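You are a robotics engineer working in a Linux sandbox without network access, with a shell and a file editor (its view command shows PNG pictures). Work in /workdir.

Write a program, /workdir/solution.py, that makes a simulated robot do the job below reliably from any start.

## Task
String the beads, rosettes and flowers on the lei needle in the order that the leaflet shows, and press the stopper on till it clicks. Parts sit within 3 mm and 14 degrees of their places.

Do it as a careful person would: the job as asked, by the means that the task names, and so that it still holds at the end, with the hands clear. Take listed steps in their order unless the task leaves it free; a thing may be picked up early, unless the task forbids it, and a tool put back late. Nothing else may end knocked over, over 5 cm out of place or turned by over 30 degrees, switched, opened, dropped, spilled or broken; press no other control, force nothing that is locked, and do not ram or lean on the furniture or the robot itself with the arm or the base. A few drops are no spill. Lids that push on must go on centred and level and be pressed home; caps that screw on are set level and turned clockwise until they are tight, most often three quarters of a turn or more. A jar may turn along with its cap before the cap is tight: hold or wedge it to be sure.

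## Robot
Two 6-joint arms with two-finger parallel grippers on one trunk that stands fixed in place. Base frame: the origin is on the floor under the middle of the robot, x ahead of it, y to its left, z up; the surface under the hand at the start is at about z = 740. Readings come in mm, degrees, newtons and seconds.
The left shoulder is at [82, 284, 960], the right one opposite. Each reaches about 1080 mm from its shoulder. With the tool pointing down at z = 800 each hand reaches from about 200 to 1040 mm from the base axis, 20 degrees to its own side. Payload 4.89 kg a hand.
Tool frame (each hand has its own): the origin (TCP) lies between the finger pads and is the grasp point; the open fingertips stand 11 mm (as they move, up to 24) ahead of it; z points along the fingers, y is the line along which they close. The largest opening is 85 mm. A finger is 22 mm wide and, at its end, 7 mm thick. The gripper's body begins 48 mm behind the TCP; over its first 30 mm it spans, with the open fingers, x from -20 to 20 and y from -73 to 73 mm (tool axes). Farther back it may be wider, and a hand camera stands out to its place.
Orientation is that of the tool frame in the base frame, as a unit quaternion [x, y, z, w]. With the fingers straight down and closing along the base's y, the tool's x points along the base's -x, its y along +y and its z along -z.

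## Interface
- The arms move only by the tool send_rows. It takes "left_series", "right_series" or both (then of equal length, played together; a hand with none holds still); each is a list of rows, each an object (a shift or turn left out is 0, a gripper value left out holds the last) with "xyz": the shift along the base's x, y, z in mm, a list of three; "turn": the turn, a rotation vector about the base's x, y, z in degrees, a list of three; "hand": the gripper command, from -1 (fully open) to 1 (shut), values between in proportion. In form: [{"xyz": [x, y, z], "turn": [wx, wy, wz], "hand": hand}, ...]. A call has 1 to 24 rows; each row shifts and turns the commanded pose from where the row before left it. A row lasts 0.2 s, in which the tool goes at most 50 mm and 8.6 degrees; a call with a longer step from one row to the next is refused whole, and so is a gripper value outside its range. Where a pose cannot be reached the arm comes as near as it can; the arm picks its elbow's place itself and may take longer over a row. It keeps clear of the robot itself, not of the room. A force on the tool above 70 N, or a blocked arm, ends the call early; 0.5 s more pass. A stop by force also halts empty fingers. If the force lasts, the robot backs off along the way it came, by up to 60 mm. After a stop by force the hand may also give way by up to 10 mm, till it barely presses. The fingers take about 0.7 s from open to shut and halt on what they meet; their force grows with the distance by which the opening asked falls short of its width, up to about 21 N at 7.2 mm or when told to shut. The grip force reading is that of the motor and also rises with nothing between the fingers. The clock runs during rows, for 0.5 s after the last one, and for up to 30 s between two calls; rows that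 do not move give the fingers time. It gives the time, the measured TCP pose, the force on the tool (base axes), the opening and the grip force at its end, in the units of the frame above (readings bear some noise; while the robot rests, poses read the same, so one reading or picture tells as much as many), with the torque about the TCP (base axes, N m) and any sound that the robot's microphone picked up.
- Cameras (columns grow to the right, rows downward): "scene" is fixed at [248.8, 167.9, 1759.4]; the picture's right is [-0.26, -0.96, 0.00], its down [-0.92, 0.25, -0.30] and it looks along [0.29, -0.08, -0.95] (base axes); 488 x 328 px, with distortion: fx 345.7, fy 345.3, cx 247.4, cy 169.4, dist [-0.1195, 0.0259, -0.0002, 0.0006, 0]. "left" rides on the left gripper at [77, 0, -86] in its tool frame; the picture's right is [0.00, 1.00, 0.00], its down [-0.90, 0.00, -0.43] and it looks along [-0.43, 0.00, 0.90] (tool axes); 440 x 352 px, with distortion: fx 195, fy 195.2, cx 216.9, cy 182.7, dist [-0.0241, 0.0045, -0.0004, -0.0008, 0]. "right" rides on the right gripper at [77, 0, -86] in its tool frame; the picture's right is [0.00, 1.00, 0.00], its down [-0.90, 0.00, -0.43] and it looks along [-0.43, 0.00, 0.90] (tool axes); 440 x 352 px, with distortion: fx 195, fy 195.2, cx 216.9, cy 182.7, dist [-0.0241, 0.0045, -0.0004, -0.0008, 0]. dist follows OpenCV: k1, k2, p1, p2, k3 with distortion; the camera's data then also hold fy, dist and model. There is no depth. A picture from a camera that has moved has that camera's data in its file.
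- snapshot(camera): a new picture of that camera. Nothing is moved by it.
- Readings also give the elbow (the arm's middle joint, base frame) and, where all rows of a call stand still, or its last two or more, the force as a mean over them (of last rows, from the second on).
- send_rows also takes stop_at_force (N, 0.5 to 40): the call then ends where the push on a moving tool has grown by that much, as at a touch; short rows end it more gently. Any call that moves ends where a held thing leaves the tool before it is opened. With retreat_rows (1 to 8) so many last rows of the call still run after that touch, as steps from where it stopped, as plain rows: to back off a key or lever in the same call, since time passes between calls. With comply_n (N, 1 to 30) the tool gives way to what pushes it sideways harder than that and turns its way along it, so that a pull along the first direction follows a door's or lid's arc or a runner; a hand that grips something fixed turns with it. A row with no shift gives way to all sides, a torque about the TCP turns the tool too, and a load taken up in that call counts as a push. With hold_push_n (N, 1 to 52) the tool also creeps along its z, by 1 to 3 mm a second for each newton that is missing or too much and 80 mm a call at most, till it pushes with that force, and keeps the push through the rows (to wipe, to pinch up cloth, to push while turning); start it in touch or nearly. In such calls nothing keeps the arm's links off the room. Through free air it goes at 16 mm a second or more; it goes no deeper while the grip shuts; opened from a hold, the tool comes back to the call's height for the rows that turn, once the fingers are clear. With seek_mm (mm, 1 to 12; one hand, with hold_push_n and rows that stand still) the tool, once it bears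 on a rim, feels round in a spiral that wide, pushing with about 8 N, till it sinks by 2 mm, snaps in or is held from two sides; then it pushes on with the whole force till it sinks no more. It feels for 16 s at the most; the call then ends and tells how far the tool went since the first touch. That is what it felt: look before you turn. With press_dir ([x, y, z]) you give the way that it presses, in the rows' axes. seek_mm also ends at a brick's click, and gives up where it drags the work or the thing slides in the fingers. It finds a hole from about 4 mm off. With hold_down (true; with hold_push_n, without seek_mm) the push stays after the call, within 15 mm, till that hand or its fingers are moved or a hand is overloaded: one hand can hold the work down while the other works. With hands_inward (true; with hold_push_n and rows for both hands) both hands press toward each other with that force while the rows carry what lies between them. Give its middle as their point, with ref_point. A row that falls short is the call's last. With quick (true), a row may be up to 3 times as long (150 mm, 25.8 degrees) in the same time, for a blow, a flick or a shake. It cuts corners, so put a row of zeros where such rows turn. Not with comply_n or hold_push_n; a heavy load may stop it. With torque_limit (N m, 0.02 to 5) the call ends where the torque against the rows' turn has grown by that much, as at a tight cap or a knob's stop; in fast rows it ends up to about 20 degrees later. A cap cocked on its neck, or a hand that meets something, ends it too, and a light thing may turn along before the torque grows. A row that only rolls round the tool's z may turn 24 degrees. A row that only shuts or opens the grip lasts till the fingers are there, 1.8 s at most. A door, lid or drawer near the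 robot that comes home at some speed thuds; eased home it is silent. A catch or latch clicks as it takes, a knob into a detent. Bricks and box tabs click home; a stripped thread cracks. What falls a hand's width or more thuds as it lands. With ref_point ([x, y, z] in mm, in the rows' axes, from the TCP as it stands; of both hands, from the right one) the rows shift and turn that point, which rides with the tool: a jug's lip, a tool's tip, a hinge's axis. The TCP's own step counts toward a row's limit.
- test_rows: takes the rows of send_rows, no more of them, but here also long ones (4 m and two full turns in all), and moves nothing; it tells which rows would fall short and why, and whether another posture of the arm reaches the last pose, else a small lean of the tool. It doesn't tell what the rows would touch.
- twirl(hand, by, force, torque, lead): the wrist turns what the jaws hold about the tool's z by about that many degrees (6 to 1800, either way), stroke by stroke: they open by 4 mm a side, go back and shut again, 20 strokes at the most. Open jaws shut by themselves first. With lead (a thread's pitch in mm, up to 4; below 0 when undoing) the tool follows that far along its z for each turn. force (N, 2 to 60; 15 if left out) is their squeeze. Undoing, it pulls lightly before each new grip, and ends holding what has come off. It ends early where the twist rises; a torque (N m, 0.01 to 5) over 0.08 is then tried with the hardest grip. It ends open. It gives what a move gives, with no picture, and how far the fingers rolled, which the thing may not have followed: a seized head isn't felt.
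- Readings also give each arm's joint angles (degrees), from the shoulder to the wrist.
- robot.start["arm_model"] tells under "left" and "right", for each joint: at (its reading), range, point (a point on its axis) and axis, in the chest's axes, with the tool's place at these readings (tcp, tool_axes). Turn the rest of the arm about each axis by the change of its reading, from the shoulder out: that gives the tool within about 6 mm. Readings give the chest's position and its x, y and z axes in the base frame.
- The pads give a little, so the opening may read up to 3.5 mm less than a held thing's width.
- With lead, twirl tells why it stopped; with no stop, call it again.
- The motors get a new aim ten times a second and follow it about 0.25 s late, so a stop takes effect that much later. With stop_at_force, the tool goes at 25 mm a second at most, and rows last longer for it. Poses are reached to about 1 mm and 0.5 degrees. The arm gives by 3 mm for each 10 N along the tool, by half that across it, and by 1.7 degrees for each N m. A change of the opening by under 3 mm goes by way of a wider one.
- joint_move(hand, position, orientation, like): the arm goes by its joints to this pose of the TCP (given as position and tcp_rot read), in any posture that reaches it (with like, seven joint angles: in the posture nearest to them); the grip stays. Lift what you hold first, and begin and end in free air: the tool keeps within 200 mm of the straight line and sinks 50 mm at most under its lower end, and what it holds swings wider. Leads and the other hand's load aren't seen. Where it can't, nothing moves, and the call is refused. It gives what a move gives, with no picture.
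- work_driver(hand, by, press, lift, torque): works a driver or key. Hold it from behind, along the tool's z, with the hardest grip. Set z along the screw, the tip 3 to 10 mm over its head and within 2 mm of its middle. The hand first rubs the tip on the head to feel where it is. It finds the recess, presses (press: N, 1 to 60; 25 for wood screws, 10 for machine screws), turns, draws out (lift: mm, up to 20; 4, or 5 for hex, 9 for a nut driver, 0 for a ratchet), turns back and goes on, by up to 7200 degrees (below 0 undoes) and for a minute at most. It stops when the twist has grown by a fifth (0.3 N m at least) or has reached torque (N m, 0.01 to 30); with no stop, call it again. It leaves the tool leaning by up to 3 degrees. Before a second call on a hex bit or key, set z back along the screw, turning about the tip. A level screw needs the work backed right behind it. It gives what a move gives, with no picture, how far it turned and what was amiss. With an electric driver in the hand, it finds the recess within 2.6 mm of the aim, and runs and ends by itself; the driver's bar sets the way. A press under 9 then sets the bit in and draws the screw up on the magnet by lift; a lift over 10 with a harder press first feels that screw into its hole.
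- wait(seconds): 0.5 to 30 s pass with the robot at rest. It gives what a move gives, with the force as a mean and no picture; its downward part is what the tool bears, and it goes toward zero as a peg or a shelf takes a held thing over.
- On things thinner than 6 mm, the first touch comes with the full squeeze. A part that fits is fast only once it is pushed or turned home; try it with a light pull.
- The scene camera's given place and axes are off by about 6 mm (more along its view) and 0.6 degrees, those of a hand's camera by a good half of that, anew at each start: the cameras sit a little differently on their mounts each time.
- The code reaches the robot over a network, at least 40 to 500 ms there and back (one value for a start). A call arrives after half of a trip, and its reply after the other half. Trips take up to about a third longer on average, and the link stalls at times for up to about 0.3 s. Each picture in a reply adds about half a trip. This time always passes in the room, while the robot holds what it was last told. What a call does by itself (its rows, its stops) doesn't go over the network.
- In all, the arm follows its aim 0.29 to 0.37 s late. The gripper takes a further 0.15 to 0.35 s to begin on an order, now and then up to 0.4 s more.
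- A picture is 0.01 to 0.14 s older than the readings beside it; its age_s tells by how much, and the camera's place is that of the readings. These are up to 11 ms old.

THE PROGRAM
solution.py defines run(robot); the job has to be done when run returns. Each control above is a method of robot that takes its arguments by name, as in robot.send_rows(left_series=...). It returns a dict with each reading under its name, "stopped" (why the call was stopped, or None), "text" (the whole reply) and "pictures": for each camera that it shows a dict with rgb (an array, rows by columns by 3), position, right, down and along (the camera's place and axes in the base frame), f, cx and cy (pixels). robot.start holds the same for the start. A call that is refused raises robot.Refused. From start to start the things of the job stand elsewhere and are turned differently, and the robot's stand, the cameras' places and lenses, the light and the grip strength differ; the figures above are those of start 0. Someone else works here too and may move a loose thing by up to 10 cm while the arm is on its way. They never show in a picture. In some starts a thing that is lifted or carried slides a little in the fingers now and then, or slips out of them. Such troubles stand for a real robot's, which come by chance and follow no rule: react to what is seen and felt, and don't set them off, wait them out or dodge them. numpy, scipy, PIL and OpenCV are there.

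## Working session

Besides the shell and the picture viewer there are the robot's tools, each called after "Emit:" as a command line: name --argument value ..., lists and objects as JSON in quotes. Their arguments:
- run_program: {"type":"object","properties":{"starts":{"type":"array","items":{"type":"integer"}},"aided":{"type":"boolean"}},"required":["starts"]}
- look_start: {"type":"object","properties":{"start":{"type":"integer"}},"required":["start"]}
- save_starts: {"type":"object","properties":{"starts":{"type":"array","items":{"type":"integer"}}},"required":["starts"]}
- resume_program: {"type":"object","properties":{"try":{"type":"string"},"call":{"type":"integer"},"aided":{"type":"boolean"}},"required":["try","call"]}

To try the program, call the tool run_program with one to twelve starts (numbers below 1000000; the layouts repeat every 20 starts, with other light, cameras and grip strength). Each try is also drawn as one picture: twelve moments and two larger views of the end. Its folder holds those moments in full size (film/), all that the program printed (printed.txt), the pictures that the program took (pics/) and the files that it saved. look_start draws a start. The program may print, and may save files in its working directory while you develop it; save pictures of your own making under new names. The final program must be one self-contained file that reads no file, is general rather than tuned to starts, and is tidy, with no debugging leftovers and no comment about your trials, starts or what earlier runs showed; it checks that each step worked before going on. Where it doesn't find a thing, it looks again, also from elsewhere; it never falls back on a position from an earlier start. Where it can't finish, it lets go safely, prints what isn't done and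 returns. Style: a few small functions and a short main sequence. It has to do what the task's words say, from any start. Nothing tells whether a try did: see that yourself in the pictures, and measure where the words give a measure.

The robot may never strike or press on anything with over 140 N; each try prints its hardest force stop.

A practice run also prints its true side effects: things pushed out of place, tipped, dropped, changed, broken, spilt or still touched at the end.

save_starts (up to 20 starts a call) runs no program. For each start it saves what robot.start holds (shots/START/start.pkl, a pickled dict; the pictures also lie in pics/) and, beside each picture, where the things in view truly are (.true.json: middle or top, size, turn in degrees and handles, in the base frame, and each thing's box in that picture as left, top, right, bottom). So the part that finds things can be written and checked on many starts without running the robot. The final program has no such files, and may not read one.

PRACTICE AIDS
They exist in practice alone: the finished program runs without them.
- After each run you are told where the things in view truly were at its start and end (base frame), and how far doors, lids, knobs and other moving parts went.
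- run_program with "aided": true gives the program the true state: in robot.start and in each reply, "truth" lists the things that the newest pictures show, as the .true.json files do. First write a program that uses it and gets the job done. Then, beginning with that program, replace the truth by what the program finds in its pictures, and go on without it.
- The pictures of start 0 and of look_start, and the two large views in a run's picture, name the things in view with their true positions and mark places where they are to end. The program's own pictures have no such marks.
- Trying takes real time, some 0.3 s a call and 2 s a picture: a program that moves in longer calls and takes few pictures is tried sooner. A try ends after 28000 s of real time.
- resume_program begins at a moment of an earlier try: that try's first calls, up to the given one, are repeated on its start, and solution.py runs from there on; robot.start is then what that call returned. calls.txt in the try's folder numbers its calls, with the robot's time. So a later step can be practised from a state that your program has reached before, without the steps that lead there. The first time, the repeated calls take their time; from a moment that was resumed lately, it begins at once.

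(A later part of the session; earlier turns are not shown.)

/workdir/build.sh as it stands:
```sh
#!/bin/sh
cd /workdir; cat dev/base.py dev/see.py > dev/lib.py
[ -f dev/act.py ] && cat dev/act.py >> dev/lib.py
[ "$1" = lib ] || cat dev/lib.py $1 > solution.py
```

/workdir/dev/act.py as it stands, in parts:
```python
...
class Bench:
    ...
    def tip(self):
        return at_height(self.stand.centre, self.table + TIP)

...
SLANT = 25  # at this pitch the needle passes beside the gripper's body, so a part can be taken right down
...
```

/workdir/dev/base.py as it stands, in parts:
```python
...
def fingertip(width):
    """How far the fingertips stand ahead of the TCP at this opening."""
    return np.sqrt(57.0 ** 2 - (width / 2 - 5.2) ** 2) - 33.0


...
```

```bash
cd /workdir && cat dev/act.py
```

```text
# ---------------------------------------------------------------- arms

def hand_boxes(opening, shut_to=None, held=None):
    """Boxes (low corner, high corner) in the tool frame round the hand, its closing fingers and its load."""
    shut_to = opening if shut_to is None else shut_to
    tip, inner, outer = fingertip(shut_to), shut_to / 2, opening / 2
    finger = np.array([[(-11, inner, tip - 12), (11, outer + 7.5, tip)],
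                       [(-11, inner, tip - 36), (11, outer + 15, tip - 12)]])
    boxes = [*finger, *np.sort(finger * (1, -1, 1), axis=1),
             [(-20, -min(outer + 34, 75), -40), (20, min(outer + 34, 75), tip - 36)],
             [(-21, -74, -80), (21, 74, -35)],
             [(-45, -60, -170), (45, 60, -78)],
             [(-65, -65, -310), (65, 65, -170)],
             [(30, -24, -140), (112, 24, -70)]]
    if held:
        size = held.kind.extent * np.sqrt(np.maximum(1 - held.axis ** 2, 0)) + held.kind.height / 2 * np.abs(held.axis)
        boxes.append([held.centre - size, held.centre + size])
    return np.array(boxes)


def gaps(points, boxes):
    """The distance of each point from the nearest box; below 0 inside it."""
    beyond = np.maximum(boxes[:, :1] - points, points - boxes[:, 1:])
    return np.min(np.linalg.norm(np.maximum(beyond, 0), axis=2) + np.minimum(beyond.max(2), 0), axis=0)


def pose_with(local, at, yaw, pitch=0.0):
    """The pose (x, y, z, yaw, pitch) that puts this point of the tool frame at that place."""
    return np.r_[at - attitude(yaw, pitch).apply(local), yaw, pitch]


def shifted(pose, by):
    return pose + np.r_[by, 0, 0]


def backed_off(pose, by=32.0):
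    return shifted(pose, -by * attitude(*pose[3:]).apply(UP))


def cut_short(reply):
    return bool(reply["stopped"]) or "out of reach" in reply["text"]


class Arm:
    """One arm: its readings, the pose that it was last told, its camera and what it holds."""

    def __init__(self, robot, name):
        self.robot, self.name, self.side = robot, name, 1 if name == "left" else -1
        self.base = np.array([60.0, 420.0 * self.side, 960.0])
        self.reply, self.mount, self.cast = robot.start, np.zeros(6), np.array([0.0, 0.05])
        self.aim, self.opening, self.held, self.clicked = self.pose, 85.0, None, False

    @property
    def position(self):
        return np.array(self.reply[f"{self.name}_position"], float)

    @property
    def turn(self):
        return Rotation.from_quat(self.reply[f"{self.name}_tcp_rot"])

    @property
    def width(self):
        return self.reply[f"{self.name}_grip_width"]

    @property
    def pose(self):
        _, across, fingers = self.turn.as_matrix().T
        yaw = np.degrees(np.arctan2(-across[0], across[1]))
        return np.r_[self.position, yaw, np.degrees(np.arctan2(fingers @ heading(yaw), -fingers[2]))]

    def reach_left(self, pose):
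        """How much farther the arm could stretch or fold in this pose."""
        fingers = attitude(*pose[3:]).apply(UP)
        wrist = pose[:3] - 242 * fingers - self.base
        link = 100 * unit(np.array([-fingers[2], fingers[:2] @ unit(wrist[:2])]))
        span = np.hypot(np.sqrt(max(wrist[:2] @ wrist[:2] - 131 ** 2, 0)) - link[0], wrist[2] - link[1])
        return min(814 - span, span - 140)

    def rows_to(self, pose, step=45.0):
        change = pose - self.aim
        count = int(np.ceil(max(np.linalg.norm(change[:3]) / step, np.linalg.norm(change[3:]) / 8.4, 0.1)))
        turns = [attitude(*between[3:]) for between in np.linspace(self.aim, pose, count + 1)]
        self.aim = pose
        return [{"xyz": (change[:3] / count).tolist(), "turn": (after * before.inv()).as_rotvec(degrees=True).tolist()}
                for before, after in zip(turns, turns[1:])]

    def hand_row(self, opening):
        self.opening = min(opening, 85.0)
        return {"hand": 1 - 2 * self.opening / 85}

    def send(self, rows, **options):
        """Plays the rows; False if the arm was stopped or fell short."""
        for first in range(0, len(rows), 24):
            self.reply = self.robot.send_rows(**{f"{self.name}_series": rows[first:first + 24]}, **options)
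            self.clicked |= bool(re.search(r"heard:.*\bsnap\b", self.reply["text"]))
            if cut_short(self.reply):
                self.aim = self.pose
            if self.held and self.width < 6:
                kind, self.held = self.held.kind, None
                self.grip(30.0)
                raise Trouble(f"the {kind.name} has slipped out of the fingers")
            if cut_short(self.reply):
                return False
        return True

    def move(self, pose, step=45.0, **options):
        return self.send(self.rows_to(pose, step) + [{}], **options)

    def grip(self, opening):
        self.send([self.hand_row(opening), {}])

    def release(self):
        self.held = None
        self.grip(self.width + 12)

    def trim(self, within):
        """Takes out what the readings still show of a miss."""
        for _ in range(4):
            miss = self.aim[:3] - self.position
            twist = (attitude(*self.aim[3:]) * self.turn.inv()).as_rotvec(degrees=True)
            if np.linalg.norm(miss[:2]) < within and abs(miss[2]) < 1 and np.linalg.norm(twist) < 1:
                return
            self.send([{"xyz": np.clip(miss, -20, 20).tolist(), "turn": np.clip(twist, -4, 4).tolist()}, {}])

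    def look(self):
        return View(self.robot.snapshot(camera=self.name)["pictures"][self.name], self.mount, self.width, self.cast)

    def to_base(self, thing):
        return Thing(thing.kind, self.position + self.turn.apply(thing.centre), self.turn * thing.turn)

    def to_tool(self, thing):
        return Thing(thing.kind, self.turn.inv().apply(thing.centre - self.position), self.turn.inv() * thing.turn)


def move_both(left, right, poses):
    """Moves both arms at once with open hands."""
    series = [left.rows_to(poses[0]), right.rows_to(poses[1])]
    count = max(map(len, series)) + 1
    for arm, rows in zip((left, right), series):
        rows[0].update(arm.hand_row(85.0))
        rows += [{}] * (count - len(rows))
    for first in range(0, count, 24):
        left.reply = right.reply = left.robot.send_rows(left_series=series[0][first:first + 24],
                                                        right_series=series[1][first:first + 24])
        if cut_short(left.reply):
            left.aim, right.aim = left.pose, right.pose
            return


# ---------------------------------------------------------------- the bench

STRAND = [(GLASS, 0), (ROSETTE, -90), (PURPLE, -90), (PEARL, 0), (ROSETTE, -45), (BLUE, -45),
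          (GLASS, 0), (ROSETTE, 0), (PINK, 0), (PEARL, 0), (ROSETTE, 45), (PURPLE, 45),
          (GLASS, 0), (STOPPER, 0)]  # the leaflet's order from the bottom up, each with its yaw
COLLAR, TIP = 29.0, 156.0  # the needle's free length begins and ends so far above the table
HIGH_LOOKS = [(10, 170, 280, 0, 25), (60, 170, 210, 0, 0), (70, 330, 210, 0, -5),
              (-50, 330, 210, 20, -25), (-70, 200, 220, 0, -15)]  # poses of the left hand from the mat
LOW_LOOKS = [(-10, 230, 130, -50, -20), (-40, 290, 140, -85, 10), (-40, 250, 150, -20, 20), (-30, 200, 130, 60, 0)]
LATTICE = np.array(list(product((0, 0.5, 1), repeat=3)))


class Bench:
    """The table as the hand cameras show it, and the ways across it."""

    def __init__(self, robot):
        self.arms = [Arm(robot, "left"), Arm(robot, "right")]
        self.table, self.middle, self.stand = 740.0, None, None
        self.plates, self.loose, self.strung = [], [], []
        self.false_spots, self.failed_grips = [], []

    @property
    def tip(self):
        return at_height(self.stand.centre, self.table + TIP)

    @property
    def stack_top(self):
        return self.table + COLLAR + sum(kind.height for kind in self.strung)

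    def look_with_both(self, poses, origin, attempt=0):
        """Each arm's views from these poses, mirrored for the right one; each attempt stands elsewhere."""
        views, origin = [[], []], origin + (-45 * (attempt % 3), 0, 25 * (attempt % 2))
        for pose in poses:
            move_both(*self.arms, [shifted(np.multiply(pose, (1, side, 1, side, 1)), origin) for side in (1, -1)])
            for arm, own in zip(self.arms, views):
                own.append(arm.look())
        return views

    def find_mat(self):
        ground = grid(np.array([700.0, 0.0, self.table]), 400, 500, 5)
        for pose in ((520, 200, 310, 0, 0), (440, 330, 380, 0, 10), (600, 150, 330, 0, -10)):
            green = [(view.sample(view.hue, ground)[..., 0] < -0.25) & (view.sample(view.unhidden, ground) > 0.99)
                     for view in sum(self.look_with_both([pose], self.table * UP), [])]
            cover = cv2.blur(np.float32(np.any(green, axis=0)), (25, 51))
            if cover.max() > 0.55:
                return ground[cover > 0.95 * cover.max()].mean(0)
        raise Trouble("the needle stand's mat is not in sight")

    def first_look(self, attempt):
        """Finds the kit, each camera's mount and colour cast, the table's height and all the parts."""
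        self.middle, levels = self.find_mat(), []
        views = self.look_with_both(LOW_LOOKS + HIGH_LOOKS, self.middle, attempt)
        for arm, own in zip(self.arms, views):
            felt = grid(self.middle + (0, 203 * arm.side, 10), 100, 100, 5)
            arm.mount, level = calibrate(own, at_height(felt.mean((0, 1)), self.table))
            arm.cast = np.nanmedian(median_over(own, felt, lambda view: view.sample(view.hue, felt)), (0, 1))
            levels.append(level)
            for view in own:
                view.cast = arm.cast
        self.table = self.middle[2] = np.mean(levels)
        self.find_furnishings(views[0][len(LOW_LOOKS):] + views[1][len(LOW_LOOKS):])
        self.find_loose(sum(views, []))

    def look_again(self, attempt):
        views = sum(self.look_with_both(HIGH_LOOKS, self.middle, attempt), [])
        self.find_furnishings(views)
        self.find_loose(views)

    def find_stand(self, views):
        """Places the stand by the rim of its foot, wherever it is near the mat."""
        places = grid(self.middle + 11 * UP, 160, 200, 5).reshape(-1, 3)
        level = np.tile(np.eye(3), (len(places), 1, 1))
        guess = places[np.argmax(sum(agreement(view, DISC, places, level, 4) for view in views))]
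        stand = fit(views, Thing(DISC, guess), (6, 6, 0), (0, 0, 0))
        if np.sort(stand.score)[-2] < 0.25:
            raise Trouble("the needle stand is not in sight")
        self.stand = stand

    def find_furnishings(self, views):
        """Places the stand, and the leaflet, the mat and the boards with their half sizes."""
        self.find_stand(views)
        leaning = Thing(PAPER, self.middle + (252, 0, 134), Rotation.from_euler("y", -60, degrees=True))
        self.plates = [(fit(views, leaning, (30, 150, 0), (0, 0, 8), 2), (158, 216, 3)),
                       (fit(views, Thing(MAT, self.middle + 3 * UP), (30, 20, 0), (0, 0, 8), 2), (125, 60, 0))]
        for side in (1, -1):
            board = fit(views, Thing(FELT, self.middle + (0, 203 * side, 10)), (50, 50, 0), (0, 0, 10), 2)
            self.plates.append((board, (126, 128.5, 0)))

    def find_loose(self, views):
        """Places the pegs and as many parts of each kind as are still to be strung."""
        self.loose, wanted = [], [kind for kind, _ in STRAND[len(self.strung):]] + 14 * [PEG]
        for kind in dict.fromkeys(wanted):
            ground = grid(self.middle + (20 if kind.flat else 12) * UP, 300, 520, 2)
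            found = [thing for thing in spots(views, kind, ground) if self.plausible(thing)]
            found.sort(key=lambda thing: sum(distance(thing.centre, place) < 15 for place in self.false_spots))
            self.loose += found[:wanted.count(kind)]

    def plausible(self, thing):
        """Whether a spot is clear enough, and neither a print on the leaflet nor on the needle."""
        leaflet = self.plates[0][0]
        _, along, out = leaflet.turn.apply(at_height(thing.centre, self.table) - leaflet.centre, inverse=True)
        printed = out < 2 and abs(along) < 215 - 0.6 * out
        clear = thing.score > (0.04 if thing.kind is PEG else 0.02)
        return clear and not printed and distance(thing.centre[:2], self.tip[:2]) > 25

    def obstacles(self):
        """Balls (x, y, z, radius) that stand for the needle, its stand and load, loose things and plates' edges."""
        foot = at_height(self.tip, self.table)
        balls = [(*foot + z * UP, 7) for z in np.arange(20, TIP + 1, 4)]
        balls += [(*foot + point + 12 * UP, 4) for point in np.vstack([circle(39, 36), circle(28, 18), circle(15, 9)])]
        balls += [(*at_height(foot + point, z), 5) for point in circle(25, 16)
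                  for z in np.arange(self.stack_top, self.table + COLLAR + 14, -9)]
        balls += [(*thing.centre, thing.kind.extent) for thing in self.loose]
        balls += [(*plate.centre + point, 0) for plate, (x, y, _) in self.plates
                  for point in plate.turn.apply(rectangle(x, y))]
        return np.array(balls)

    def room(self, arm, boxes):
        """A function that tells how far a pose keeps these boxes from everything, and from the end of the reach."""
        balls = self.obstacles()
        skin = (boxes[:, :1] + LATTICE * (boxes[:, 1:] - boxes[:, :1])).reshape(-1, 3)

        def room_at(pose):
            turn = attitude(*pose[3:]).as_matrix()
            points = pose[:3] + skin @ turn.T
            free = [arm.reach_left(pose), points[:, 2].min() - self.table,
                    np.min(gaps((balls[:, :3] - pose[:3]) @ turn, boxes) - balls[:, 3])]
            for plate, (x, y, z) in self.plates:
                slab = np.array([[(-x, -y, -80), (x, y, z)]])
                free.append(gaps((points - plate.centre) @ plate.turn.as_matrix(), slab).min())
            return min(free)
        return room_at

    def go(self, arm, goal, opening=None):
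        """Takes the hand to the goal by the lowest way that is free."""
        opening = arm.opening if opening is None else opening
        room = self.room(arm, hand_boxes(max(opening, arm.width), arm.width if arm.held else 0, arm.held))
        ends = [(end[:3], room(end)) for end in (arm.aim, goal)]

        def lifted(pose, height, back):
            return shifted(pose, max(height - pose[2], 0) * UP + back * unit(at_height(arm.base - pose[:3], 0)))

        def shortfall(route):
            poses = np.vstack([np.linspace(a, b, 2 + int(distance(a, b) / 12)) for a, b in zip([arm.aim] + route, route)])
            return max(min(10, *(free + 0.15 * distance(pose[:3], end) for end, free in ends)) - room(pose)
                       for pose in poses)

        routes = [[goal]] + [[lifted(arm.aim, self.table + height, back), lifted(goal, self.table + height, back), goal]
                             for height in (100, 205, 250) for back in (0, 30, 70)]
        route = next((route for route in routes if shortfall(route) < 1), None) or min(routes, key=shortfall)
< truncated lines 302-323 >
...ED = np.array([attitude(0, pitch).as_matrix() for pitch in PITCHES])
SLANT = 25  # at this pitch the needle passes beside the gripper's body, so a part can be taken right down


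def tilt(kind, axis):
    """The angle by which a part with this axis is off standing; only the stopper has a right way up."""
    return np.degrees(np.arccos(np.clip(axis[..., 2] if kind is STOPPER else np.abs(axis[..., 2]), -1, 1)))


def righting(kind, axis):
    """The pitch that best stands up a part with this axis in the tool frame, and how awkward that is."""
    cost = tilt(kind, PITCHED @ axis) + 0.2 * np.abs(PITCHES)
    return PITCHES[np.argmin(cost)], cost.min()


def viewpoints(bench, arm, point):
    """Free poses from which the hand's camera sees the point, each from as new a side as is handy."""
    room, balls = bench.room(arm, hand_boxes(85, 0)), bench.obstacles()
    offsets, options, taken = balls[:, :3] - point, [], []
    for yaw, pitch, ahead, aside in product(range(-120, 121, 30), (0, 20, 40), (0.03, 0.42), (0, 0.56, -0.56)):
        sight = np.array([-ahead, aside, 1])
        back = -attitude(yaw, pitch).apply(unit(sight))
        along = offsets @ back
        clear = (np.linalg.norm(offsets - along[:, None] * back, axis=1) - balls[:, 3])[along > 14].min(initial=12)
        for depth in (130, 155, 190, 240):
            if room(pose := pose_with(CAMERA + depth * sight, point, yaw, pitch)) > 10:
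                options.append((0.6 * depth + 0.25 * abs(yaw) + 0.8 * pitch - 8 * clear, pose, back))
                break

    def cost(option):
        alike = [max(55 - np.degrees(np.arccos(min(option[2] @ back, 1))), 0) for back in taken]
        return option[0] + 0.2 * abs(option[1][3] - arm.aim[3]) + 0.04 * np.sum(np.square(alike))

    while options:
        options.sort(key=cost)
        _, pose, back = options.pop(0)
        taken.append(back)
        yield pose
    raise Trouble("there is no way to look closely at a part")


def inspect(bench, arm, guess):
    """Looks closely at a part from three sides, or six if it does not stand, and gives its pose."""
    poses, kind, views = viewpoints(bench, arm, guess.centre), guess.kind, []
    for _ in range(2):
        for pose in islice(poses, 3):
            bench.go(arm, pose, 85.0)
            views.append(arm.look())
        standing = fit(views, Thing(kind, guess.centre), (6, 6, 9), (0, 0, 120 * kind.flat))
        part = max((fit(views, standing, (3, 3, 3), (25, 25, 25) if kind.flat else (150, 150, 150)) for _ in range(3)),
                   key=lambda part: part.score.sum())
        if part.score.mean() < standing.score.mean() + 0.035 or tilt(kind, part.axis) < 10:
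            part = standing
            break
    if np.sort(part.score)[1] < 0.28:
        bench.false_spots.append(guess.centre)
        raise Trouble(f"the {kind.name} is not where it was")
    return part


def grip_options(bench, part):
    """Ways to grip the part, handiest first: how awkward each is, the part's width across it, and the pose."""
    kind, options = part.kind, []
    yaws = [(yaw, 2 * kind.extent if kind.flat else kind.width) for yaw in np.arange(-135, 136, 7.5)]
    if kind.flat:
        yaws += [(wrap(part.yaw + angle), kind.width) for angle in ((0, 180) if kind is ROSETTE else (45, 135, 225, 315))]
    for (yaw, width), pitch in product(yaws, (0, 10, -10, SLANT, -25, -40)):
        cost = 0.06 * abs(yaw) + 0.5 * abs(pitch) + 70 * (width != kind.width) + 999 * (abs(yaw) > 140)
        cost += sum(50 for place, failed in bench.failed_grips if distance(place, part.centre) < 12 and abs(failed - yaw) < 30)
        if tilt(kind, part.axis) > 1:
            cost += (1 + 2 * kind.flat) * righting(kind, attitude(yaw, pitch).inv().apply(part.axis))[1]
        elif pitch == SLANT and bench.tip[2] - bench.stack_top > 80:
            cost -= 45
        deepest = 4.5 + 0.1 * abs(pitch) * kind.flat
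        options += [(cost + 1.5 * abs(aside) + 5 * (deepest - depth), width, (aside, 0, fingertip(width) - depth), yaw, pitch)
                    for aside in (0, 3, -3, 6, -6) for depth in np.arange(deepest, 1.4, -1.5)]
    for cost, width, local, yaw, pitch in sorted(options):
        yield cost, width, pose_with(local, part.centre, yaw, pitch)


def choose_grip(bench, arm, part):
    """The handiest free pose in which to close the fingers on the part, and the part's width there."""
    best, least, rooms = None, np.inf, {}
    for cost, width, pose in grip_options(bench, part):
        if cost >= least:
            break
        if width not in rooms:
            boxes = hand_boxes(width + 12, width)
            rooms[width] = bench.room(arm, boxes), bench.room(arm, boxes + [(-3, -3, 0), (3, 3, 0)])
        room, spare_room = rooms[width]
        cost += 40 * max(1 - room(pose), 0)
        if cost < least and room(pose) > -2:
            cost += 5 * max(1 - spare_room(pose), 0) + 10 * max(4 - room(backed_off(pose)), 0)
            if cost < least:
                best, least = (pose, width), cost
    if best is None:
        raise Trouble(f"the fingers have no room at the {part.kind.name}")
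    return best


def pick(bench, arm, part):
    """Grips the part and lifts it; True if it is held so that it can be threaded."""
    kind, (pose, width) = part.kind, choose_grip(bench, arm, part)
    bench.go(arm, backed_off(pose), width + 12)
    arm.move(backed_off(pose, 14), 10)
    arm.trim(0.8)
    if not is_still_there(arm.look(), part, 3):
        raise Trouble(f"the {kind.name} has moved")
    bench.failed_grips.append((part.centre, pose[3]))
    if not arm.move(pose, 3, stop_at_force=4):
        if distance(arm.position, pose[:3]) > 3:
            raise Trouble(f"the fingers met something beside the {kind.name}")
        arm.move(backed_off(arm.aim, 1))
    arm.grip(0.0)
    arm.held = arm.to_tool(part)
    arm.held.centre[1] = 0
    arm.move(shifted(arm.aim, 14 * UP), 5)
    arm.move(shifted(backed_off(pose), 8 * UP), 12)
    bench.failed_grips.pop()
    if kind.flat and part.centre[2] > bench.table + 18:
        bench.loose.append(Thing(PEG, at_height(part.centre, bench.table + 14)))
    return tilt(kind, part.axis) < 1 and width == kind.width and abs(arm.width - width) < 3


def set_down(bench, arm):
    """Stands the held part, as upright as the wrist allows, on a free place of the table."""
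    held, balls = arm.held, bench.obstacles()[:, :3]
    pitch = righting(held.kind, held.axis)[0]
    yaw = 90 * arm.side * (pitch < -20)
    room = bench.room(arm, hand_boxes(arm.width + 12, arm.width, held))
    near_side = np.array([bench.middle[0] - 215, 0.5 * bench.middle[1] + 110 * arm.side, bench.table])
    place = max(grid(near_side, 30, 90, 30).reshape(-1, 3),
                key=lambda place: min(distance(balls, place).min(), 90) + room(pose_with(held.centre, place + 80 * UP, yaw, pitch)))
    pose = pose_with(held.centre, place + (held.kind.height / 2 - 3) * UP, yaw, pitch)
    bench.go(arm, shifted(pose, 45 * UP))
    arm.move(shifted(pose, 20 * UP), 5, stop_at_force=4)
    if not arm.move(pose, 1.2, stop_at_force=2.5):
        arm.move(shifted(arm.aim, 0.7 * UP))
    bench.loose.insert(0, Thing(held.kind, at_height(arm.to_base(held).centre, bench.table + held.kind.height / 2)))
    arm.release()
    arm.move(shifted(arm.aim, 45 * UP), 15)


def fetch(bench, kind):
    """Gets a part of this kind into a hand, upright; one that lies badly is first stood on a free place."""
    for _ in range(5):
        guess = next((thing for thing in bench.loose if thing.kind is kind), None)
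        if guess is None:
            raise Trouble(f"no {kind.name} is in sight")
        arm = bench.arm_for(guess)
        part = inspect(bench, arm, guess)
        bench.loose = [thing for thing in bench.loose
                       if thing is not guess and distance(thing.centre[:2], part.centre[:2]) > 8]
        if pick(bench, arm, part):
            return arm
        set_down(bench, arm)
    raise Trouble(f"the {kind.name} does not stand up")


# ---------------------------------------------------------------- threading

POKES = [(0, 0), (0, 0), (1.5, 0), (-1.5, 0), (0, 1.5), (0, -1.5), (3, 0), (-3, 0)]  # along the tool's x and y


def over_needle(bench, arm, gap, yaw, pitch, offset=(0, 0)):
    """The pose in which the held part's underside is so far above the needle's tip."""
    centre = bench.tip + about_z(yaw).apply((*offset, arm.held.kind.height / 2 + gap))
    return pose_with(arm.held.centre, centre, yaw, pitch)


def approach_needle(bench, arm, yaw, pitch):
    """Measures the stand from both sides, brings the held part over the tip and gives the view from there."""
    for _ in range(4):
        sides, views = [over_needle(bench, arm, 22, yaw, 0, (25, aside)) for aside in (45, -45)], []
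        for pose in sorted(sides, key=lambda pose: distance(pose, arm.aim)):
            while arm.reach_left(pose) < 5:
                pose = shifted(pose, 5 * unit(at_height(arm.base - pose[:3], 0)))
            bench.go(arm, pose)
            views.append(arm.look())
        bench.find_stand(views)
        bench.go(arm, over_needle(bench, arm, 16, yaw, pitch))
        if is_still_there(view := arm.look(), bench.stand, 4):
            return view
    raise Trouble("the needle stand does not stay in its place")


def held_as_seen(arm, view):
    """The held part, moved to where the view shows it if it has clearly slid in the fingers."""
    held = arm.to_base(arm.held)
    seen = fit([view], held, (5, 5, 0), (0, 0, 0))
    slide = np.linalg.norm(np.cross(seen.centre - held.centre, unit(view.eye - held.centre)))
    if seen.score[0] < 0.2 or slide > 6.5 or abs(arm.width - held.kind.width) > 3:
        raise Trouble(f"the {held.kind.name} has shifted too far in the fingers")
    return arm.to_tool(seen) if slide > 2.2 else arm.held


def set_on_needle(bench, arm, part_yaw):
    """Feels the held part's hole onto the tip, with the part turned as it is to lie."""
    kind, yaw, pitch = arm.held.kind, -5.0 * arm.side, righting(arm.held.kind, arm.held.axis)[0]
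    if kind.flat:
        yaw += wrap(arm.pose[3] + part_yaw - arm.to_base(arm.held).yaw - yaw, 180 if kind is ROSETTE else 90)
    held_as_seen(arm, approach_needle(bench, arm, yaw, pitch))
    for poke in POKES:
        if arm.move(over_needle(bench, arm, 6, yaw, pitch, poke), 3, stop_at_force=3.5):
            arm.trim(0.4)
            if arm.move(over_needle(bench, arm, -6 if kind is STOPPER else -13, yaw, pitch, poke), 1, stop_at_force=3.5):
                return
        higher = bench.tip[2] + kind.height / 2 - arm.to_base(arm.held).centre[2]  # as the touch tells
        if abs(higher) > 2:
            arm.held.centre += arm.turn.apply(np.clip(higher, -7, 7) * UP, inverse=True)
        arm.move(np.r_[at_height(arm.aim, over_needle(bench, arm, 10, yaw, pitch)[2]), arm.aim[3:]], 5)
        arm.held = held_as_seen(arm, arm.look())
    raise Trouble(f"the {kind.name} does not go onto the needle")


def depth_left(bench, arm):
    """How far the hand may sink before it nears the stack, or the needle's tip nears the gripper's body."""
    held, fingers = arm.to_base(arm.held), arm.turn.apply(UP)
    corners = arm.position + arm.turn.apply([(x, 0, fingertip(arm.width)) for x in (11, -11)])
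    lowest = min(corners[:, 2].min(), held.centre[2] - held.kind.height / 2)
    tip_room = (74 if arm.aim[4] > SLANT - 3 else 36) + (bench.tip - arm.position) @ fingers
    return min(lowest - bench.stack_top - 3, tip_room / -fingers[2])


def lies_on_top(bench, arm, kind):
    """Whether, seen from above, this part hides what lay uppermost on the needle."""
    bench.go(arm, np.r_[bench.tip + 44 * UP, arm.aim[3], 0])
    view, ring = arm.look(), at_height(bench.tip, bench.stack_top - 1) + circle(5.0)
    hue = np.median(view.sample(view.hue, ring[None])[0], axis=0) - view.cast
    return distance(hue, kind.hue) < distance(hue, (bench.strung[-1] if bench.strung else BRASS).hue)


def leave_needle(bench, arm):
    arm.move(np.r_[at_height(arm.aim, max(arm.aim[2], bench.tip[2] + 44)), arm.aim[3:]], 20)


def thread(bench, arm, part_yaw):
    """Takes the held part down the needle as far as the hand can go, lets go and checks the result."""
    kind = arm.held.kind
    set_on_needle(bench, arm, part_yaw)
    if kind is STOPPER:
        arm.move(shifted(arm.aim, -10 * UP), 0.6, stop_at_force=20)
    else:
        arm.move(shifted(arm.aim, -depth_left(bench, arm) * UP), 5, stop_at_force=6)
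    arm.release()
    leave_needle(bench, arm)
    if not lies_on_top(bench, arm, kind):
        raise Trouble(f"the {kind.name} does not show on the needle")


def press_home(bench, attempt):
    """Presses on the stopper with shut fingers, unless it has clicked already."""
    if any(arm.clicked for arm in bench.arms):
        return
    arm, force = bench.arm_for(bench.stand), 26 + 7 * attempt
    pose = pose_with(fingertip(0) * UP, bench.tip + 26 * UP, 0)
    bench.go(arm, pose, 0.0)
    arm.trim(0.5)
    arm.move(shifted(pose, -(19 + 0.3 * force) * UP), 1.4, stop_at_force=force)
    arm.move(pose, 10)
    if not arm.clicked:
        raise Trouble("the stopper has not clicked")


# ---------------------------------------------------------------- the job

def clear_hands(bench):
    """Backs the hands off, sets down what they hold and parks them."""
    for arm in bench.arms:
        if distance(arm.position[:2], bench.tip[:2]) < 20:
            leave_needle(bench, arm)
        elif arm.position[2] < bench.table + 50:
            arm.move(backed_off(arm.aim), 10)
        if arm.held:
            set_down(bench, arm)
        bench.park(arm)


def add_to_strand(bench, kind, yaw, attempt):
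    """Gets one part onto the needle; after a mishap, begins with a fresh look at everything."""
    if attempt:
        clear_hands(bench)
        bench.look_again(attempt - 1)
        if lies_on_top(bench, bench.arm_for(bench.stand), kind):
            return
    thread(bench, fetch(bench, kind), yaw)


def persist(tries, step, *arguments):
    """Repeats a step until it works; the step is told the number of the attempt."""
    for attempt in range(tries - 1):
        try:
            return step(*arguments, attempt)
        except Trouble as trouble:
            print(f"Trying again: {trouble}.")
    return step(*arguments, tries - 1)


def run(robot):
    bench = Bench(robot)
    try:
        persist(3, bench.first_look)
        for kind, yaw in STRAND:
            persist(8, add_to_strand, bench, kind, yaw)
            bench.strung.append(kind)
        persist(3, press_home, bench)
    except (Trouble, robot.Refused) as trouble:
        print(f"Not done: {trouble}; {len(bench.strung)} of {len(STRAND)} parts are on the needle.")
    try:
        if bench.stand:
            persist(3, lambda attempt: clear_hands(bench))
    except (Trouble, robot.Refused) as trouble:
        print(f"The hands are not parked: {trouble}.")
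```

```bash
cd /workdir && sed -n 298,328p dev/act.py; echo ------; cat dev/debug.py; echo -----; cat tmp/plan2.py; cat tmp/ld.py
```

```text
        routes = [[goal]] + [[lifted(arm.aim, self.table + height, back), lifted(goal, self.table + height, back), goal]
                             for height in (100, 205, 250) for back in (0, 30, 70)]
        route = next((route for route in routes if shortfall(route) < 1), None) or min(routes, key=shortfall)
        rows = [row for pose in route for row in arm.rows_to(pose, 30.0 if arm.held else 45.0) + [{}]]
        rows[0].update(arm.hand_row(opening))
        if not arm.send(rows):
            raise Trouble(f"the {arm.name} hand was held up on its way")

    def park(self, arm):
        goal = np.array([self.middle[0] - 110, 400 * arm.side, self.table + 230, 0, 0])
        if distance(goal, arm.aim) > 20:
            self.go(arm, goal)

    def arm_for(self, thing):
        """The arm that best reaches both the thing and the needle; the other one makes way."""
        over_needle = np.r_[self.tip + 44 * UP, 0, 0]
        other, arm = sorted(self.arms, key=lambda arm: min(arm.reach_left(over_needle), 20) - distance(thing.centre, arm.base))
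        self.park(other)
        return arm


# ---------------------------------------------------------------- fetching a part

PITCHES = np.arange(-60, 31, 5)
PITCHED = np.array([attitude(0, pitch).as_matrix() for pitch in PITCHES])
SLANT = 25  # at this pitch the needle passes beside the gripper's body, so a part can be taken right down


def tilt(kind, axis):
    """The angle by which a part with this axis is off standing; only the stopper has a right way up."""
------


# ================================================================ practice only
import pickle, time, traceback, functools, builtins, sys
np.set_printoptions(precision=2, suppress=True, linewidth=200)
_LOG = open('log.txt', 'w'); _S = {'n': 0, 'clock': 0, 'pic': 0, 'truth': None, 'depth': 0, 'in': None, 'fits': []}; _PICS = []; _EV = []
def log(*a):
    _LOG.write(f"[{_S['n']:4d} {_S['clock']:6.1f}] " + ' ' * _S['depth'] + ' '.join(str(x) for x in a) + '\n'); _LOG.flush()
def print(*a): log('PRINT', *a); builtins.print(f"[{_S['n']}]", *a)
def _show(x):
    if isinstance(x, Thing): return f"<{x.kind.name} {x.centre} ax{x.axis} yaw{x.yaw:.0f} s{np.round(x.score, 2)}>"
    if isinstance(x, Kind): return x.name
    if isinstance(x, Arm): return x.name
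    if isinstance(x, (Bench, View)) or callable(x): return ''
    if isinstance(x, (list, tuple)): return '[' + ','.join(_show(y) for y in x) + ']' if not (x and isinstance(x[0], View)) else 'pics' + str([v.picture.get('id') for v in x])
    return str(x)
def _true(t):
    word = {'purple': 'flower', 'blue': 'flower', 'pink': 'flower', 'needle': 'stand'}.get(t.kind.name.split()[0], t.kind.name.split()[0])
    c = [u for u in (_S['truth'] or []) if word in u['name'] and ('board' in u['name']) == (word == 'board')]
    if not c: return ''
    u = min(c, key=lambda u: np.linalg.norm(np.array(u['centre']) - t.centre))
    return f"TRUE err{t.centre - u['centre']} yaw{u.get('yaw')} tilt{u.get('tilt')}"
class _Robot:
    def __init__(s, r): s.r = r; s.start = r.start; s.Refused = r.Refused
    def snapshot(s, camera):
        r = s.r.snapshot(camera=camera); _S['n'] += 1; p = r['pictures'][camera]; p['id'] = len(_PICS); p['call'] = _S['n']; _PICS.append(p)
        if 'truth' in r: _S['truth'] = p['truth'] = r['truth']
        return r
    def __getattr__(s, name):
        def call(**k):
            r = getattr(s.r, name)(**k); _S['n'] += 1; _S['clock'] = r.get('clock', _S['clock'])
            hands = [h for h in ('left', 'right') if h + '_series' in k]
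            o = {a: b for a, b in k.items() if 'series' not in a}
            if len(hands) == 1:
                h = hands[0]
                log('   >', h[0], len(k[h + '_series']), o or '', np.array(r[h + '_position']), 'F', np.array(r[h + '_contact_force']), 'w', r[h + '_grip_width'], r[h + '_grip_force'],
                    'STOP ' + str(r['stopped'])[:60] if r['stopped'] else '', *[l[:150] for l in r['text'].split('\n') if 'heard' in l or 'reach' in l])
            elif r['stopped'] or 'reach' in r['text']: log('   > both', r['stopped'], *[l[:150] for l in r['text'].split('\n') if 'reach' in l])
            return r
        return call
def _wrap(f, name):
    @functools.wraps(f)
    def g(*a, **k):
        quiet = name in ('fit', 'needle_line', 'choose_grip', 'calibrate')
        if not quiet: log(name, *[_show(x) for x in a])
        _S['depth'] += 1; was = _S['in']
        if not quiet: _S['in'] = name
        try: r = f(*a, **k)
        finally: _S['depth'] -= 1; _S['in'] = was
        if name == 'fit': _S['fits'] = _S['fits'][-3:] + [(_show(a[0]), r.score.mean())]
        if name == 'fit' and _S['in'] != 'inspect': log('fit', _show(a[0]), _show(r), 'd', r.centre - a[1].centre, _true(r))
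        elif name == 'fit': pass
        elif name == 'inspect': log('=inspect', _S['fits'][-1][0], _show(r), _true(r), 'gain', round(max(f[1] for f in _S['fits'][1:]) - _S['fits'][0][1], 3))
        elif name in ('pick',): log('=held', _show([x for x in a if isinstance(x, Arm)][0].held))
        elif name == 'find_loose': log('=stock', a[0].table, *[_show(t) for t in a[0].loose if t.kind is not PEG], sum(t.kind is PEG for t in a[0].loose))
        elif r is not None and not isinstance(r, Arm): log('=' + name, _show(r))
        if name == 'calibrate': _EV.append(r)
        return r
    return g
for _n in 'fit needle_line calibrate inspect choose_grip pick set_down fetch approach_needle held_as_seen set_on_needle thread lies_on_top press_home clear_hands'.split():
    if _n in globals(): globals()[_n] = _wrap(globals()[_n], _n)
Bench.find_loose = _wrap(Bench.find_loose, 'find_loose')
_init = Bench.__init__
def _binit(s, r): _init(s, r); _S['bench'] = s
Bench.__init__ = _binit
_run = run
def run(robot):
    t = time.process_time()
    try: _run(_Robot(robot))
    except Exception: log(traceback.format_exc()); builtins.print(traceback.format_exc()[-900:])
    b = _S['bench']; log('cpu', time.process_time() - t, 'rss', __import__('resource').getrusage(0).ru_maxrss // 1024)
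    pickle.dump({'pics': _PICS, 'mount': {a.name: a.mount for a in b.arms}, 'cast': {a.name: a.cast for a in b.arms}}, open('pics.pkl', 'wb'))
-----
from plan import *
D=load(); rng=np.random.default_rng(1)
def true_things(s):
    out=[]
    import glob
    T=json.load(open(f'../shots/{s%20}/pics/000_scene.true.json'))['things']
    for t in T:
        k=kind_of(t,D[s]['S'])
        if k is None: continue
        tl=t.get('tilt',0) or 0
        out.append(Thing(k,np.array(t['centre'],float),about_z(t['yaw'])*Rotation.from_euler('x',tl,degrees=True)))
    return out
for s in [int(x) for x in sys.argv[1:]] or D:
    b=bench_for(s,D); b.park=lambda a:None; pegs=[t for t in b.loose if t.kind is PEG]; TT=true_things(s); res=[]
    for t in TT:
        b.loose=pegs+[u for u in TT if u is not t]; a=b.arm_for(t)
        b.loose=[u for u in b.loose if distance(u.centre[:2],t.centre[:2])>8]; t0=time.time()
        try:
            g,w=choose_grip(b,a,t); r=b.room(a,hand_boxes(w+12,w)); loc=attitude(*g[3:]).inv().apply(t.centre-g[:3])
            res.append(f"{t.kind.name[:2]}{'L' if tilt(t.kind,t.axis)>1 else ''}{'U' if w!=t.kind.width else ''} y{g[3]:.0f}p{g[4]:.0f}a{loc[0]:.0f}d{fingertip(w)-loc[2]:.1f}r{r(g):.0f}"+(f" T{time.time()-t0:.0f}" if time.time()-t0>2 else ''))
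        except Trouble as e: res.append(f"!!{t.kind.name}{t.centre} {e}")
    print(s,' '.join(res),flush=True)
import pickle,glob,sys
sys.path.insert(0,'/workdir/dev')
from lib import *
def load():
    D={}
    for f in sorted(glob.glob('/workdir/runs/0*/data.pkl')):
        D[int(f.split('start')[1].split('/')[0])]=pickle.load(open(f,'rb'))
    return dict(sorted(D.items()))
def tile(ims,cols):
    h=max(i.shape[0] for i in ims); w=max(i.shape[1] for i in ims)
    ims=[cv2.copyMakeBorder(np.ascontiguousarray(i),0,h-i.shape[0],0,w-i.shape[1],0) for i in ims]
    while len(ims)%cols: ims.append(np.zeros_like(ims[0]))
    return np.vstack([np.hstack(ims[i:i+cols]) for i in range(0,len(ims),cols)])
def save(name,rgb): cv2.imwrite('/workdir/tmp/'+name+'.png',np.ascontiguousarray(rgb[...,::-1]))
M=pickle.load(open('/workdir/tmp/mounts.pkl','rb'))
def views(D,s,a): return [View(p,M[s,a][0],85) for p in D[s][a]]
np.set_printoptions(precision=2,suppress=True,linewidth=170)
def current(t,now):
    c=np.array(t['centre'])
    near=[u for u in now if np.linalg.norm(np.array(u['centre'])-c)<12]
    return min(near,key=lambda u:np.linalg.norm(np.array(u['centre'])-c)) if near else t
def patch(V,c,half=17,n=84):
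    d=unit(c-V.eye); e1=unit(np.cross(d,V.axes[:,1])); e2=np.cross(d,e1)
    g=np.linspace(-half,half,n)
    P=c+g[None,:,None]*e1+g[:,None,None]*e2
    return P,cv2.remap(V.picture['rgb'],V.project(P).astype(np.float32),None,cv2.INTER_CUBIC)
import time,warnings; warnings.simplefilter('ignore')
def cast_of(VV,c):
    g=grid(c,100,100,5)
    return np.array([np.nanmedian(median_over(VV,g,lambda v:v.sample(v.hue,g)[...,k])) for k in (0,1)])
def survey(D,s):
    out={}
    for a,side in (('left',1),('right',-1)):
        VV=views(D,s,a); c=cast_of(VV,D[s]['S']+[10,side*203,10])
        for v in VV: v.cast=c
        out[a]=VV
    return out
def kind_of(t,S):
    n=t['name']; c=t['centre']
    if 'flower' in n: return [PINK,PURPLE,BLUE,PURPLE][int((c[0]>S[0]+10)*2+(c[1]-S[1]<-228))]
    return {'glass bead':GLASS,'pearl bead':PEARL,'needle stopper':STOPPER,'ribbon rosette':ROSETTE}.get(n)
```

```bash
cd /workdir && grep -ho "heard.*" runs/01[234]*/log.txt | sort | uniq -c | sort -rn | head; grep -n "heard" runs/014_start22/log.txt | head -8; cat tmp/yaw.py; free -m
```

```text
      8 heard: snap
      1 heard: thud
728:[ 593 1147.6]     > r 16 {'stop_at_force': 20} [760.    9.2 913.5] F [-1.7 -1.   8. ] w 15.0 44.5  heard: snap
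import pickle,re,numpy as np,sys,glob,os
def wrap(a,p): return (a+p/2)%p-p/2
for run in sys.argv[1:]:
    if not os.path.exists(f'{run}/pics.pkl'): continue
    P=pickle.load(open(f'{run}/pics.pkl','rb'))['pics']; L=open(f'{run}/log.txt').read()
    out=[]
    for blk in L.split('] thread  ')[1:]:
        want=float(blk.split()[1])
        m=re.findall(r'fit pics\[(\d+)\] <(rosette|\w+ flower) .*?yaw(-?\d+) s.*?yaw(-?[\d.]+) tilt(\d+)',blk.split('lies_on_top')[0])
        if not m or '=lies_on_top True' not in blk.split('fetch')[0]: continue
        i,name,fy,ty,tl=m[-1]; per=180 if name=='rosette' else 90; key='rosette' if per==180 else 'flower'
        T=[t for t in P[int(i)+1]['truth'] if key in t['name'] and 'board' not in t['name'] and t['centre'][2]>780]
        if not T: continue
        t=max(T,key=lambda t:t['centre'][2])
        F=re.findall(r"\{'stop_at_force': 6\}.*?F \[(.*?)\]",blk)[0]
        f=np.array(F.split(),float)
        e=wrap(float(ty)-float(fy),per)
        out.append(f"{key[0]}{t['centre'][2]:.0f} fit{e:+.0f} rel{wrap(t['yaw']-want-e,per):+.0f} F{np.hypot(f[0],f[1]):.1f}")
    print(run[-7:],' | '.join(out))
               total        used        free      shared  buff/cache   available
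Mem:            3987         328        3709          13         146        3659
Swap:              0           0           0
```

```bash
cd /workdir && python - <<'E'
import re
s=open('dev/act.py').read()
s=s.replace("elif pitch == SLANT and bench.tip[2] - bench.stack_top > 80:","elif kind.flat and pitch == SLANT and bench.tip[2] - bench.stack_top > 80:")
s=s.replace("""        deepest = 4.5 + 0.1 * abs(pitch) * kind.flat
        options += [(cost + 1.5 * abs(aside) + 5 * (deepest - depth), width, (aside, 0, fingertip(width) - depth), yaw, pitch)
""","""        deepest = 4.5 + 0.05 * abs(pitch) * kind.flat
        options += [(cost + (1.5 + 5 * kind.flat) * abs(aside) + 5 * (deepest - depth), width, (aside, 0, fingertip(width) - depth), yaw, pitch)
""")
open('dev/act.py','w').write(s)
E
./build.sh dev/debug.py; cd tmp; timeout 500 python plan2.py 20 22 23 27 31 39 2>&1 | cut -c1-330
```

```text
20 gl y0p0a6d4.5r2 ro y-73p25a-0d5.8r2 pu y-11p25a0d5.8r1 pe y0p0a0d4.5r3 ro y-22p25a-0d5.7r2 bl y40p25a-0d5.8r1 gl y0p0a0d4.5r2 ro y29p25a0d5.8r2 pi y1p25a0d5.8r1 pe y0p0a0d4.5r2 ro y80p25a-0d5.8r2 pu y-38p25a-0d5.8r1 glL y-90p10a0d4.5r2 st y0p0a0d4.5r5
22 glL y8p25a6d4.5r2 ro y-73p25a-0d5.8r2 pu y-15p25a-0d5.8r1 pe y0p0a0d4.5r2 ro y-22p25a-0d5.7r2 bl y36p25a0d5.8r1 gl y0p0a0d4.5r3 ro y29p25a0d5.8r2 pi y-3p25a-0d5.8r1 pe y0p0a0d4.5r2 ro y80p25a-0d5.8r2 pu y-42p25a-0d5.8r1 gl y-15p0a0d4.5r2 stL y15p0a0d4.5r5
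23 gl y0p0a0d4.5r2 ro y-73p25a-0d5.7r2 pu y-11p25a0d5.8r1 pe y-68p0a0d4.5r2 ro y-22p25a-0d5.7r2 bl y40p25a-0d5.8r1 gl y0p0a0d4.5r3 ro y29p25a-0d5.8r2 pi y1p25a0d5.8r1 peL y8p-10a0d4.5r2 ro y80p25a-0d5.8r2 pu y-38p25a-0d5.8r1 gl y82p0a0d4.5r3 st y0p0a0d4.5r6
27 gl y0p0a0d4.5r2 ro y-73p25a-0d5.8r2 pu y-11p25a0d5.8r1 peL y0p0a6d4.5r2 T3 ro y-22p25a-0d5.7r2 bl y40p25a-0d5.8r1 gl y0p0a-6d4.5r2 ro y29p25a0d5.8r2 pi y1p25a0d5.8r1 pe y-82p0a-0d4.5r2 ro y80p25a-0d5.8r2 pu y-38p25a-0d5.8r1 gl y0p0a0d4.5r2 st y0p0a0d4.5r2
31 glL y-75p0a6d4.5r2 ro y-73p25a-0d5.8r2 pu y-11p25a0d5.8r1 pe y0p0a0d4.5r2 ro y-22p25a-0d5.7r2 bl y40p25a-0d5.8r1 gl y-90p0a0d4.5r3 ro y29p25a0d5.8r2 pi y1p25a0d5.8r1 pe y-22p0a0d4.5r3 ro y80p25a-0d5.8r2 pu y-38p25a-0d5.8r1 gl y0p0a0d4.5r2 st y0p0a0d4.5r6
39 gl y0p0a0d4.5r3 ro y-73p25a-0d5.8r2 pu y-11p25a0d5.8r1 pe y0p0a0d4.5r2 ro y-22p25a-0d5.7r2 bl y40p25a-0d5.8r1 gl y30p0a0d4.5r3 ro y29p25a0d5.8r2 pi y1p25a0d5.8r1 pe y52p0a0d4.5r2 ro y80p25a-0d5.8r2 pu y-38p25a-0d5.8r1 glL y38p0a-6d4.5r4 st y45p0a0d4.5r4
```

Emit:
run_program --starts '[22,31,23]' --aided true

```text
start 22: the program ran to its end; ended at 1141 s after 615 calls; force stops 0; side effects: none; picture: runs/015_start22/film.png
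truly, at the start (base frame, mm): glass bead middle [906.0, 312.0, 748.0], turned -77.0 degrees; ribbon rosette middle [820.0, 199.0, 762.0], turned -73.0 degrees; lei flower middle [711.0, -266.0, 761.0], turned -60.0 degrees; pearl bead middle [691.0, 5.0, 750.0], turned -18.0 degrees; ribbon rosette middle [820.0, 291.0, 762.0], turned -22.0 degrees; lei flower middle [817.0, -188.0, 761.0], turned -9.0 degrees; glass bead middle [856.0, 86.0, 757.0], turned -83.0 degrees; ribbon rosette middle [720.0, 199.0, 762.0], turned 29.0 degrees; lei flower middle [717.0, -181.0, 761.0], turned 42.0 degrees; pearl bead middle [607.0, 84.0, 747.0], turned -178.0 degrees; ribbon rosette middle [720.0, 291.0, 762.0], turned 80.0 degrees; lei flower middle [811.0, -273.0, 761.0], turned 93.0 degrees; glass bead middle [832.0, 33.0, 750.0], turned -38.0 degrees; needle stopper middle [852.0, -109.0, 761.0], turned 104.0 degrees; strand petal board middle [766.0, -202.0, 751.0], turned -94.0 degrees; lei needle stand middle [760.0, 10.0, 820.0], turned -90.0 degrees
truly, at the end (base frame, mm): ribbon rosette middle [759.0, 10.0, 835.0], turned 0.0 degrees; lei flower middle [760.0, 10.0, 791.0], turned 1.0 degrees; ribbon rosette middle [760.0, 10.0, 860.0], turned 44.0 degrees; lei flower middle [760.0, 10.0, 816.0], turned -44.0 degrees; glass bead middle [760.0, 10.0, 875.0], turned -118.0 degrees; ribbon rosette middle [760.0, 10.0, 786.0], turned -89.0 degrees; lei flower middle [760.0, 10.0, 841.0], turned 90.0 degrees; ribbon rosette middle [759.0, 10.0, 811.0], turned -44.0 degrees; lei flower middle [759.0, 9.0, 865.0], turned 134.0 degrees; needle stopper middle [761.0, 10.0, 895.0], turned 87.0 degrees; strand rosette board middle [769.0, 214.0, 751.0], turned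 -90.0 degrees; strand petal board middle [766.0, -202.0, 751.0], turned -94.0 degrees
[74] Trying again: the glass bead is not where it was.
[493] Trying again: the glass bead is not where it was.
[605] Trying again: the stopper has not clicked.
[609] Trying again: the stopper has not clicked.
[613] Not done: the stopper has not clicked; 14 of 14 parts are on the needle.

start 31: the program ran to its end; ended at 959 s after 538 calls; force stops 0; side effects: none; picture: runs/015_start31/film.png
truly, at the start (base frame, mm): glass bead middle [845.0, 77.0, 749.0], turned 120.0 degrees; ribbon rosette middle [770.0, 199.0, 762.0], turned -73.0 degrees; lei flower middle [670.0, -261.0, 761.0], turned -56.0 degrees; pearl bead middle [753.0, -359.0, 747.0], turned 52.0 degrees; ribbon rosette middle [770.0, 291.0, 762.0], turned -22.0 degrees; lei flower middle [770.0, -176.0, 761.0], turned -5.0 degrees; glass bead middle [798.0, 68.0, 750.0], turned 164.0 degrees; ribbon rosette middle [670.0, 199.0, 762.0], turned 29.0 degrees; lei flower middle [670.0, -176.0, 761.0], turned 46.0 degrees; pearl bead middle [819.0, 12.0, 750.0], turned 126.0 degrees; ribbon rosette middle [670.0, 291.0, 762.0], turned 80.0 degrees; lei flower middle [770.0, -261.0, 761.0], turned 97.0 degrees; glass bead middle [559.0, 77.0, 747.0], turned 103.0 degrees; needle stopper middle [561.0, -43.0, 750.0], turned 36.0 degrees; strand petal board middle [720.0, -193.0, 751.0], turned -90.0 degrees; strand rosette board middle [720.0, 213.0, 751.0], turned -90.0 degrees
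truly, at the end (base frame, mm): glass bead middle [711.0, 11.0, 776.0], turned 7.0 degrees; ribbon rosette middle [770.0, 199.0, 762.0], turned -73.0 degrees; lei flower middle [711.0, 11.0, 791.0], turned -1.0 degrees; pearl bead middle [435.0, -196.0, 747.0], turned 55.0 degrees; ribbon rosette middle [771.0, 291.0, 762.0], turned -22.0 degrees; lei flower middle [770.0, -175.0, 761.0], turned -5.0 degrees; glass bead middle [798.0, 68.0, 750.0], turned 164.0 degrees; ribbon rosette middle [670.0, 199.0, 762.0], turned 29.0 degrees; lei flower middle [670.0, -175.0, 761.0], turned 46.0 degrees; pearl bead middle [435.0, 23.0, 747.0], turned 156.0 degrees; ribbon rosette middle [711.0, 11.0, 786.0], turned -84.0 degrees; lei flower middle [770.0, -260.0, 761.0], turned 97.0 degrees; glass bead middle [559.0, 77.0, 747.0], turned 103.0 degrees; needle stopper middle [561.0, -43.0, 750.0], turned 36.0 degrees; strand rosette board middle [721.0, 213.0, 751.0], turned -90.0 degrees; strand petal board middle [720.0, -193.0, 751.0], turned -90.0 degrees
[204] Trying again: the pearl bead has shifted too far in the fingers.
[251] Trying again: the pearl bead has shifted too far in the fingers.
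[297] Trying again: the pearl bead has shifted too far in the fingers.
[344] Trying again: the pearl bead has shifted too far in the fingers.
[391] Trying again: the pearl bead has shifted too far in the fingers.
[438] Trying again: the pearl bead has shifted too far in the fingers.
[484] Trying again: the pearl bead has shifted too far in the fingers.
[530] Not done: the pearl bead has shifted too far in the fingers; 3 of 14 parts are on the needle.

start 23: the program ran to its end; ended at 1056 s after 562 calls; force stops 0; side effects: none; picture: runs/015_start23/film.png
truly, at the start (base frame, mm): glass bead middle [420.0, 345.0, 747.0], turned 105.0 degrees; ribbon rosette middle [620.0, 298.0, 762.0], turned -73.0 degrees; lei flower middle [520.0, -161.0, 761.0], turned -56.0 degrees; pearl bead middle [610.0, -246.0, 747.0], turned 65.0 degrees; ribbon rosette middle [620.0, 390.0, 762.0], turned -22.0 degrees; lei flower middle [620.0, -76.0, 761.0], turned -5.0 degrees; glass bead middle [483.0, 114.0, 750.0], turned -92.0 degrees; ribbon rosette middle [520.0, 299.0, 762.0], turned 29.0 degrees; lei flower middle [520.0, -76.0, 761.0], turned 46.0 degrees; pearl bead middle [417.0, -151.0, 748.0], turned -79.0 degrees; ribbon rosette middle [520.0, 391.0, 762.0], turned 80.0 degrees; lei flower middle [620.0, -161.0, 761.0], turned 97.0 degrees; glass bead middle [451.0, 168.0, 750.0], turned -33.0 degrees; needle stopper middle [422.0, 206.0, 750.0], turned 13.0 degrees; strand petal board middle [570.0, -93.0, 751.0], turned -90.0 degrees; strand rosette board middle [570.0, 313.0, 751.0], turned -90.0 degrees
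truly, at the end (base frame, mm): ribbon rosette middle [559.0, 113.0, 835.0], turned 3.0 degrees; lei flower middle [559.0, 114.0, 866.0], turned -45.0 degrees; ribbon rosette middle [559.0, 114.0, 860.0], turned 45.0 degrees; lei flower middle [559.0, 113.0, 816.0], turned -44.0 degrees; glass bead middle [559.0, 114.0, 875.0], turned -98.0 degrees; ribbon rosette middle [559.0, 113.0, 811.0], turned -44.0 degrees; lei flower middle [559.0, 114.0, 841.0], turned 90.0 degrees; ribbon rosette middle [559.0, 114.0, 786.0], turned -86.0 degrees; lei flower middle [560.0, 113.0, 791.0], turned 179.0 degrees; needle stopper middle [559.0, 114.0, 895.0], turned -12.0 degrees; strand rosette board middle [569.0, 314.0, 751.0], turned -90.0 degrees; lei needle stand middle [559.0, 114.0, 820.0], turned -90.0 degrees; strand cutting mat middle [570.0, 112.0, 741.0], turned -90.0 degrees; strand petal board middle [569.0, -93.0, 751.0], turned -90.0 degrees
[512] Trying again: the stopper is not where it was.
```

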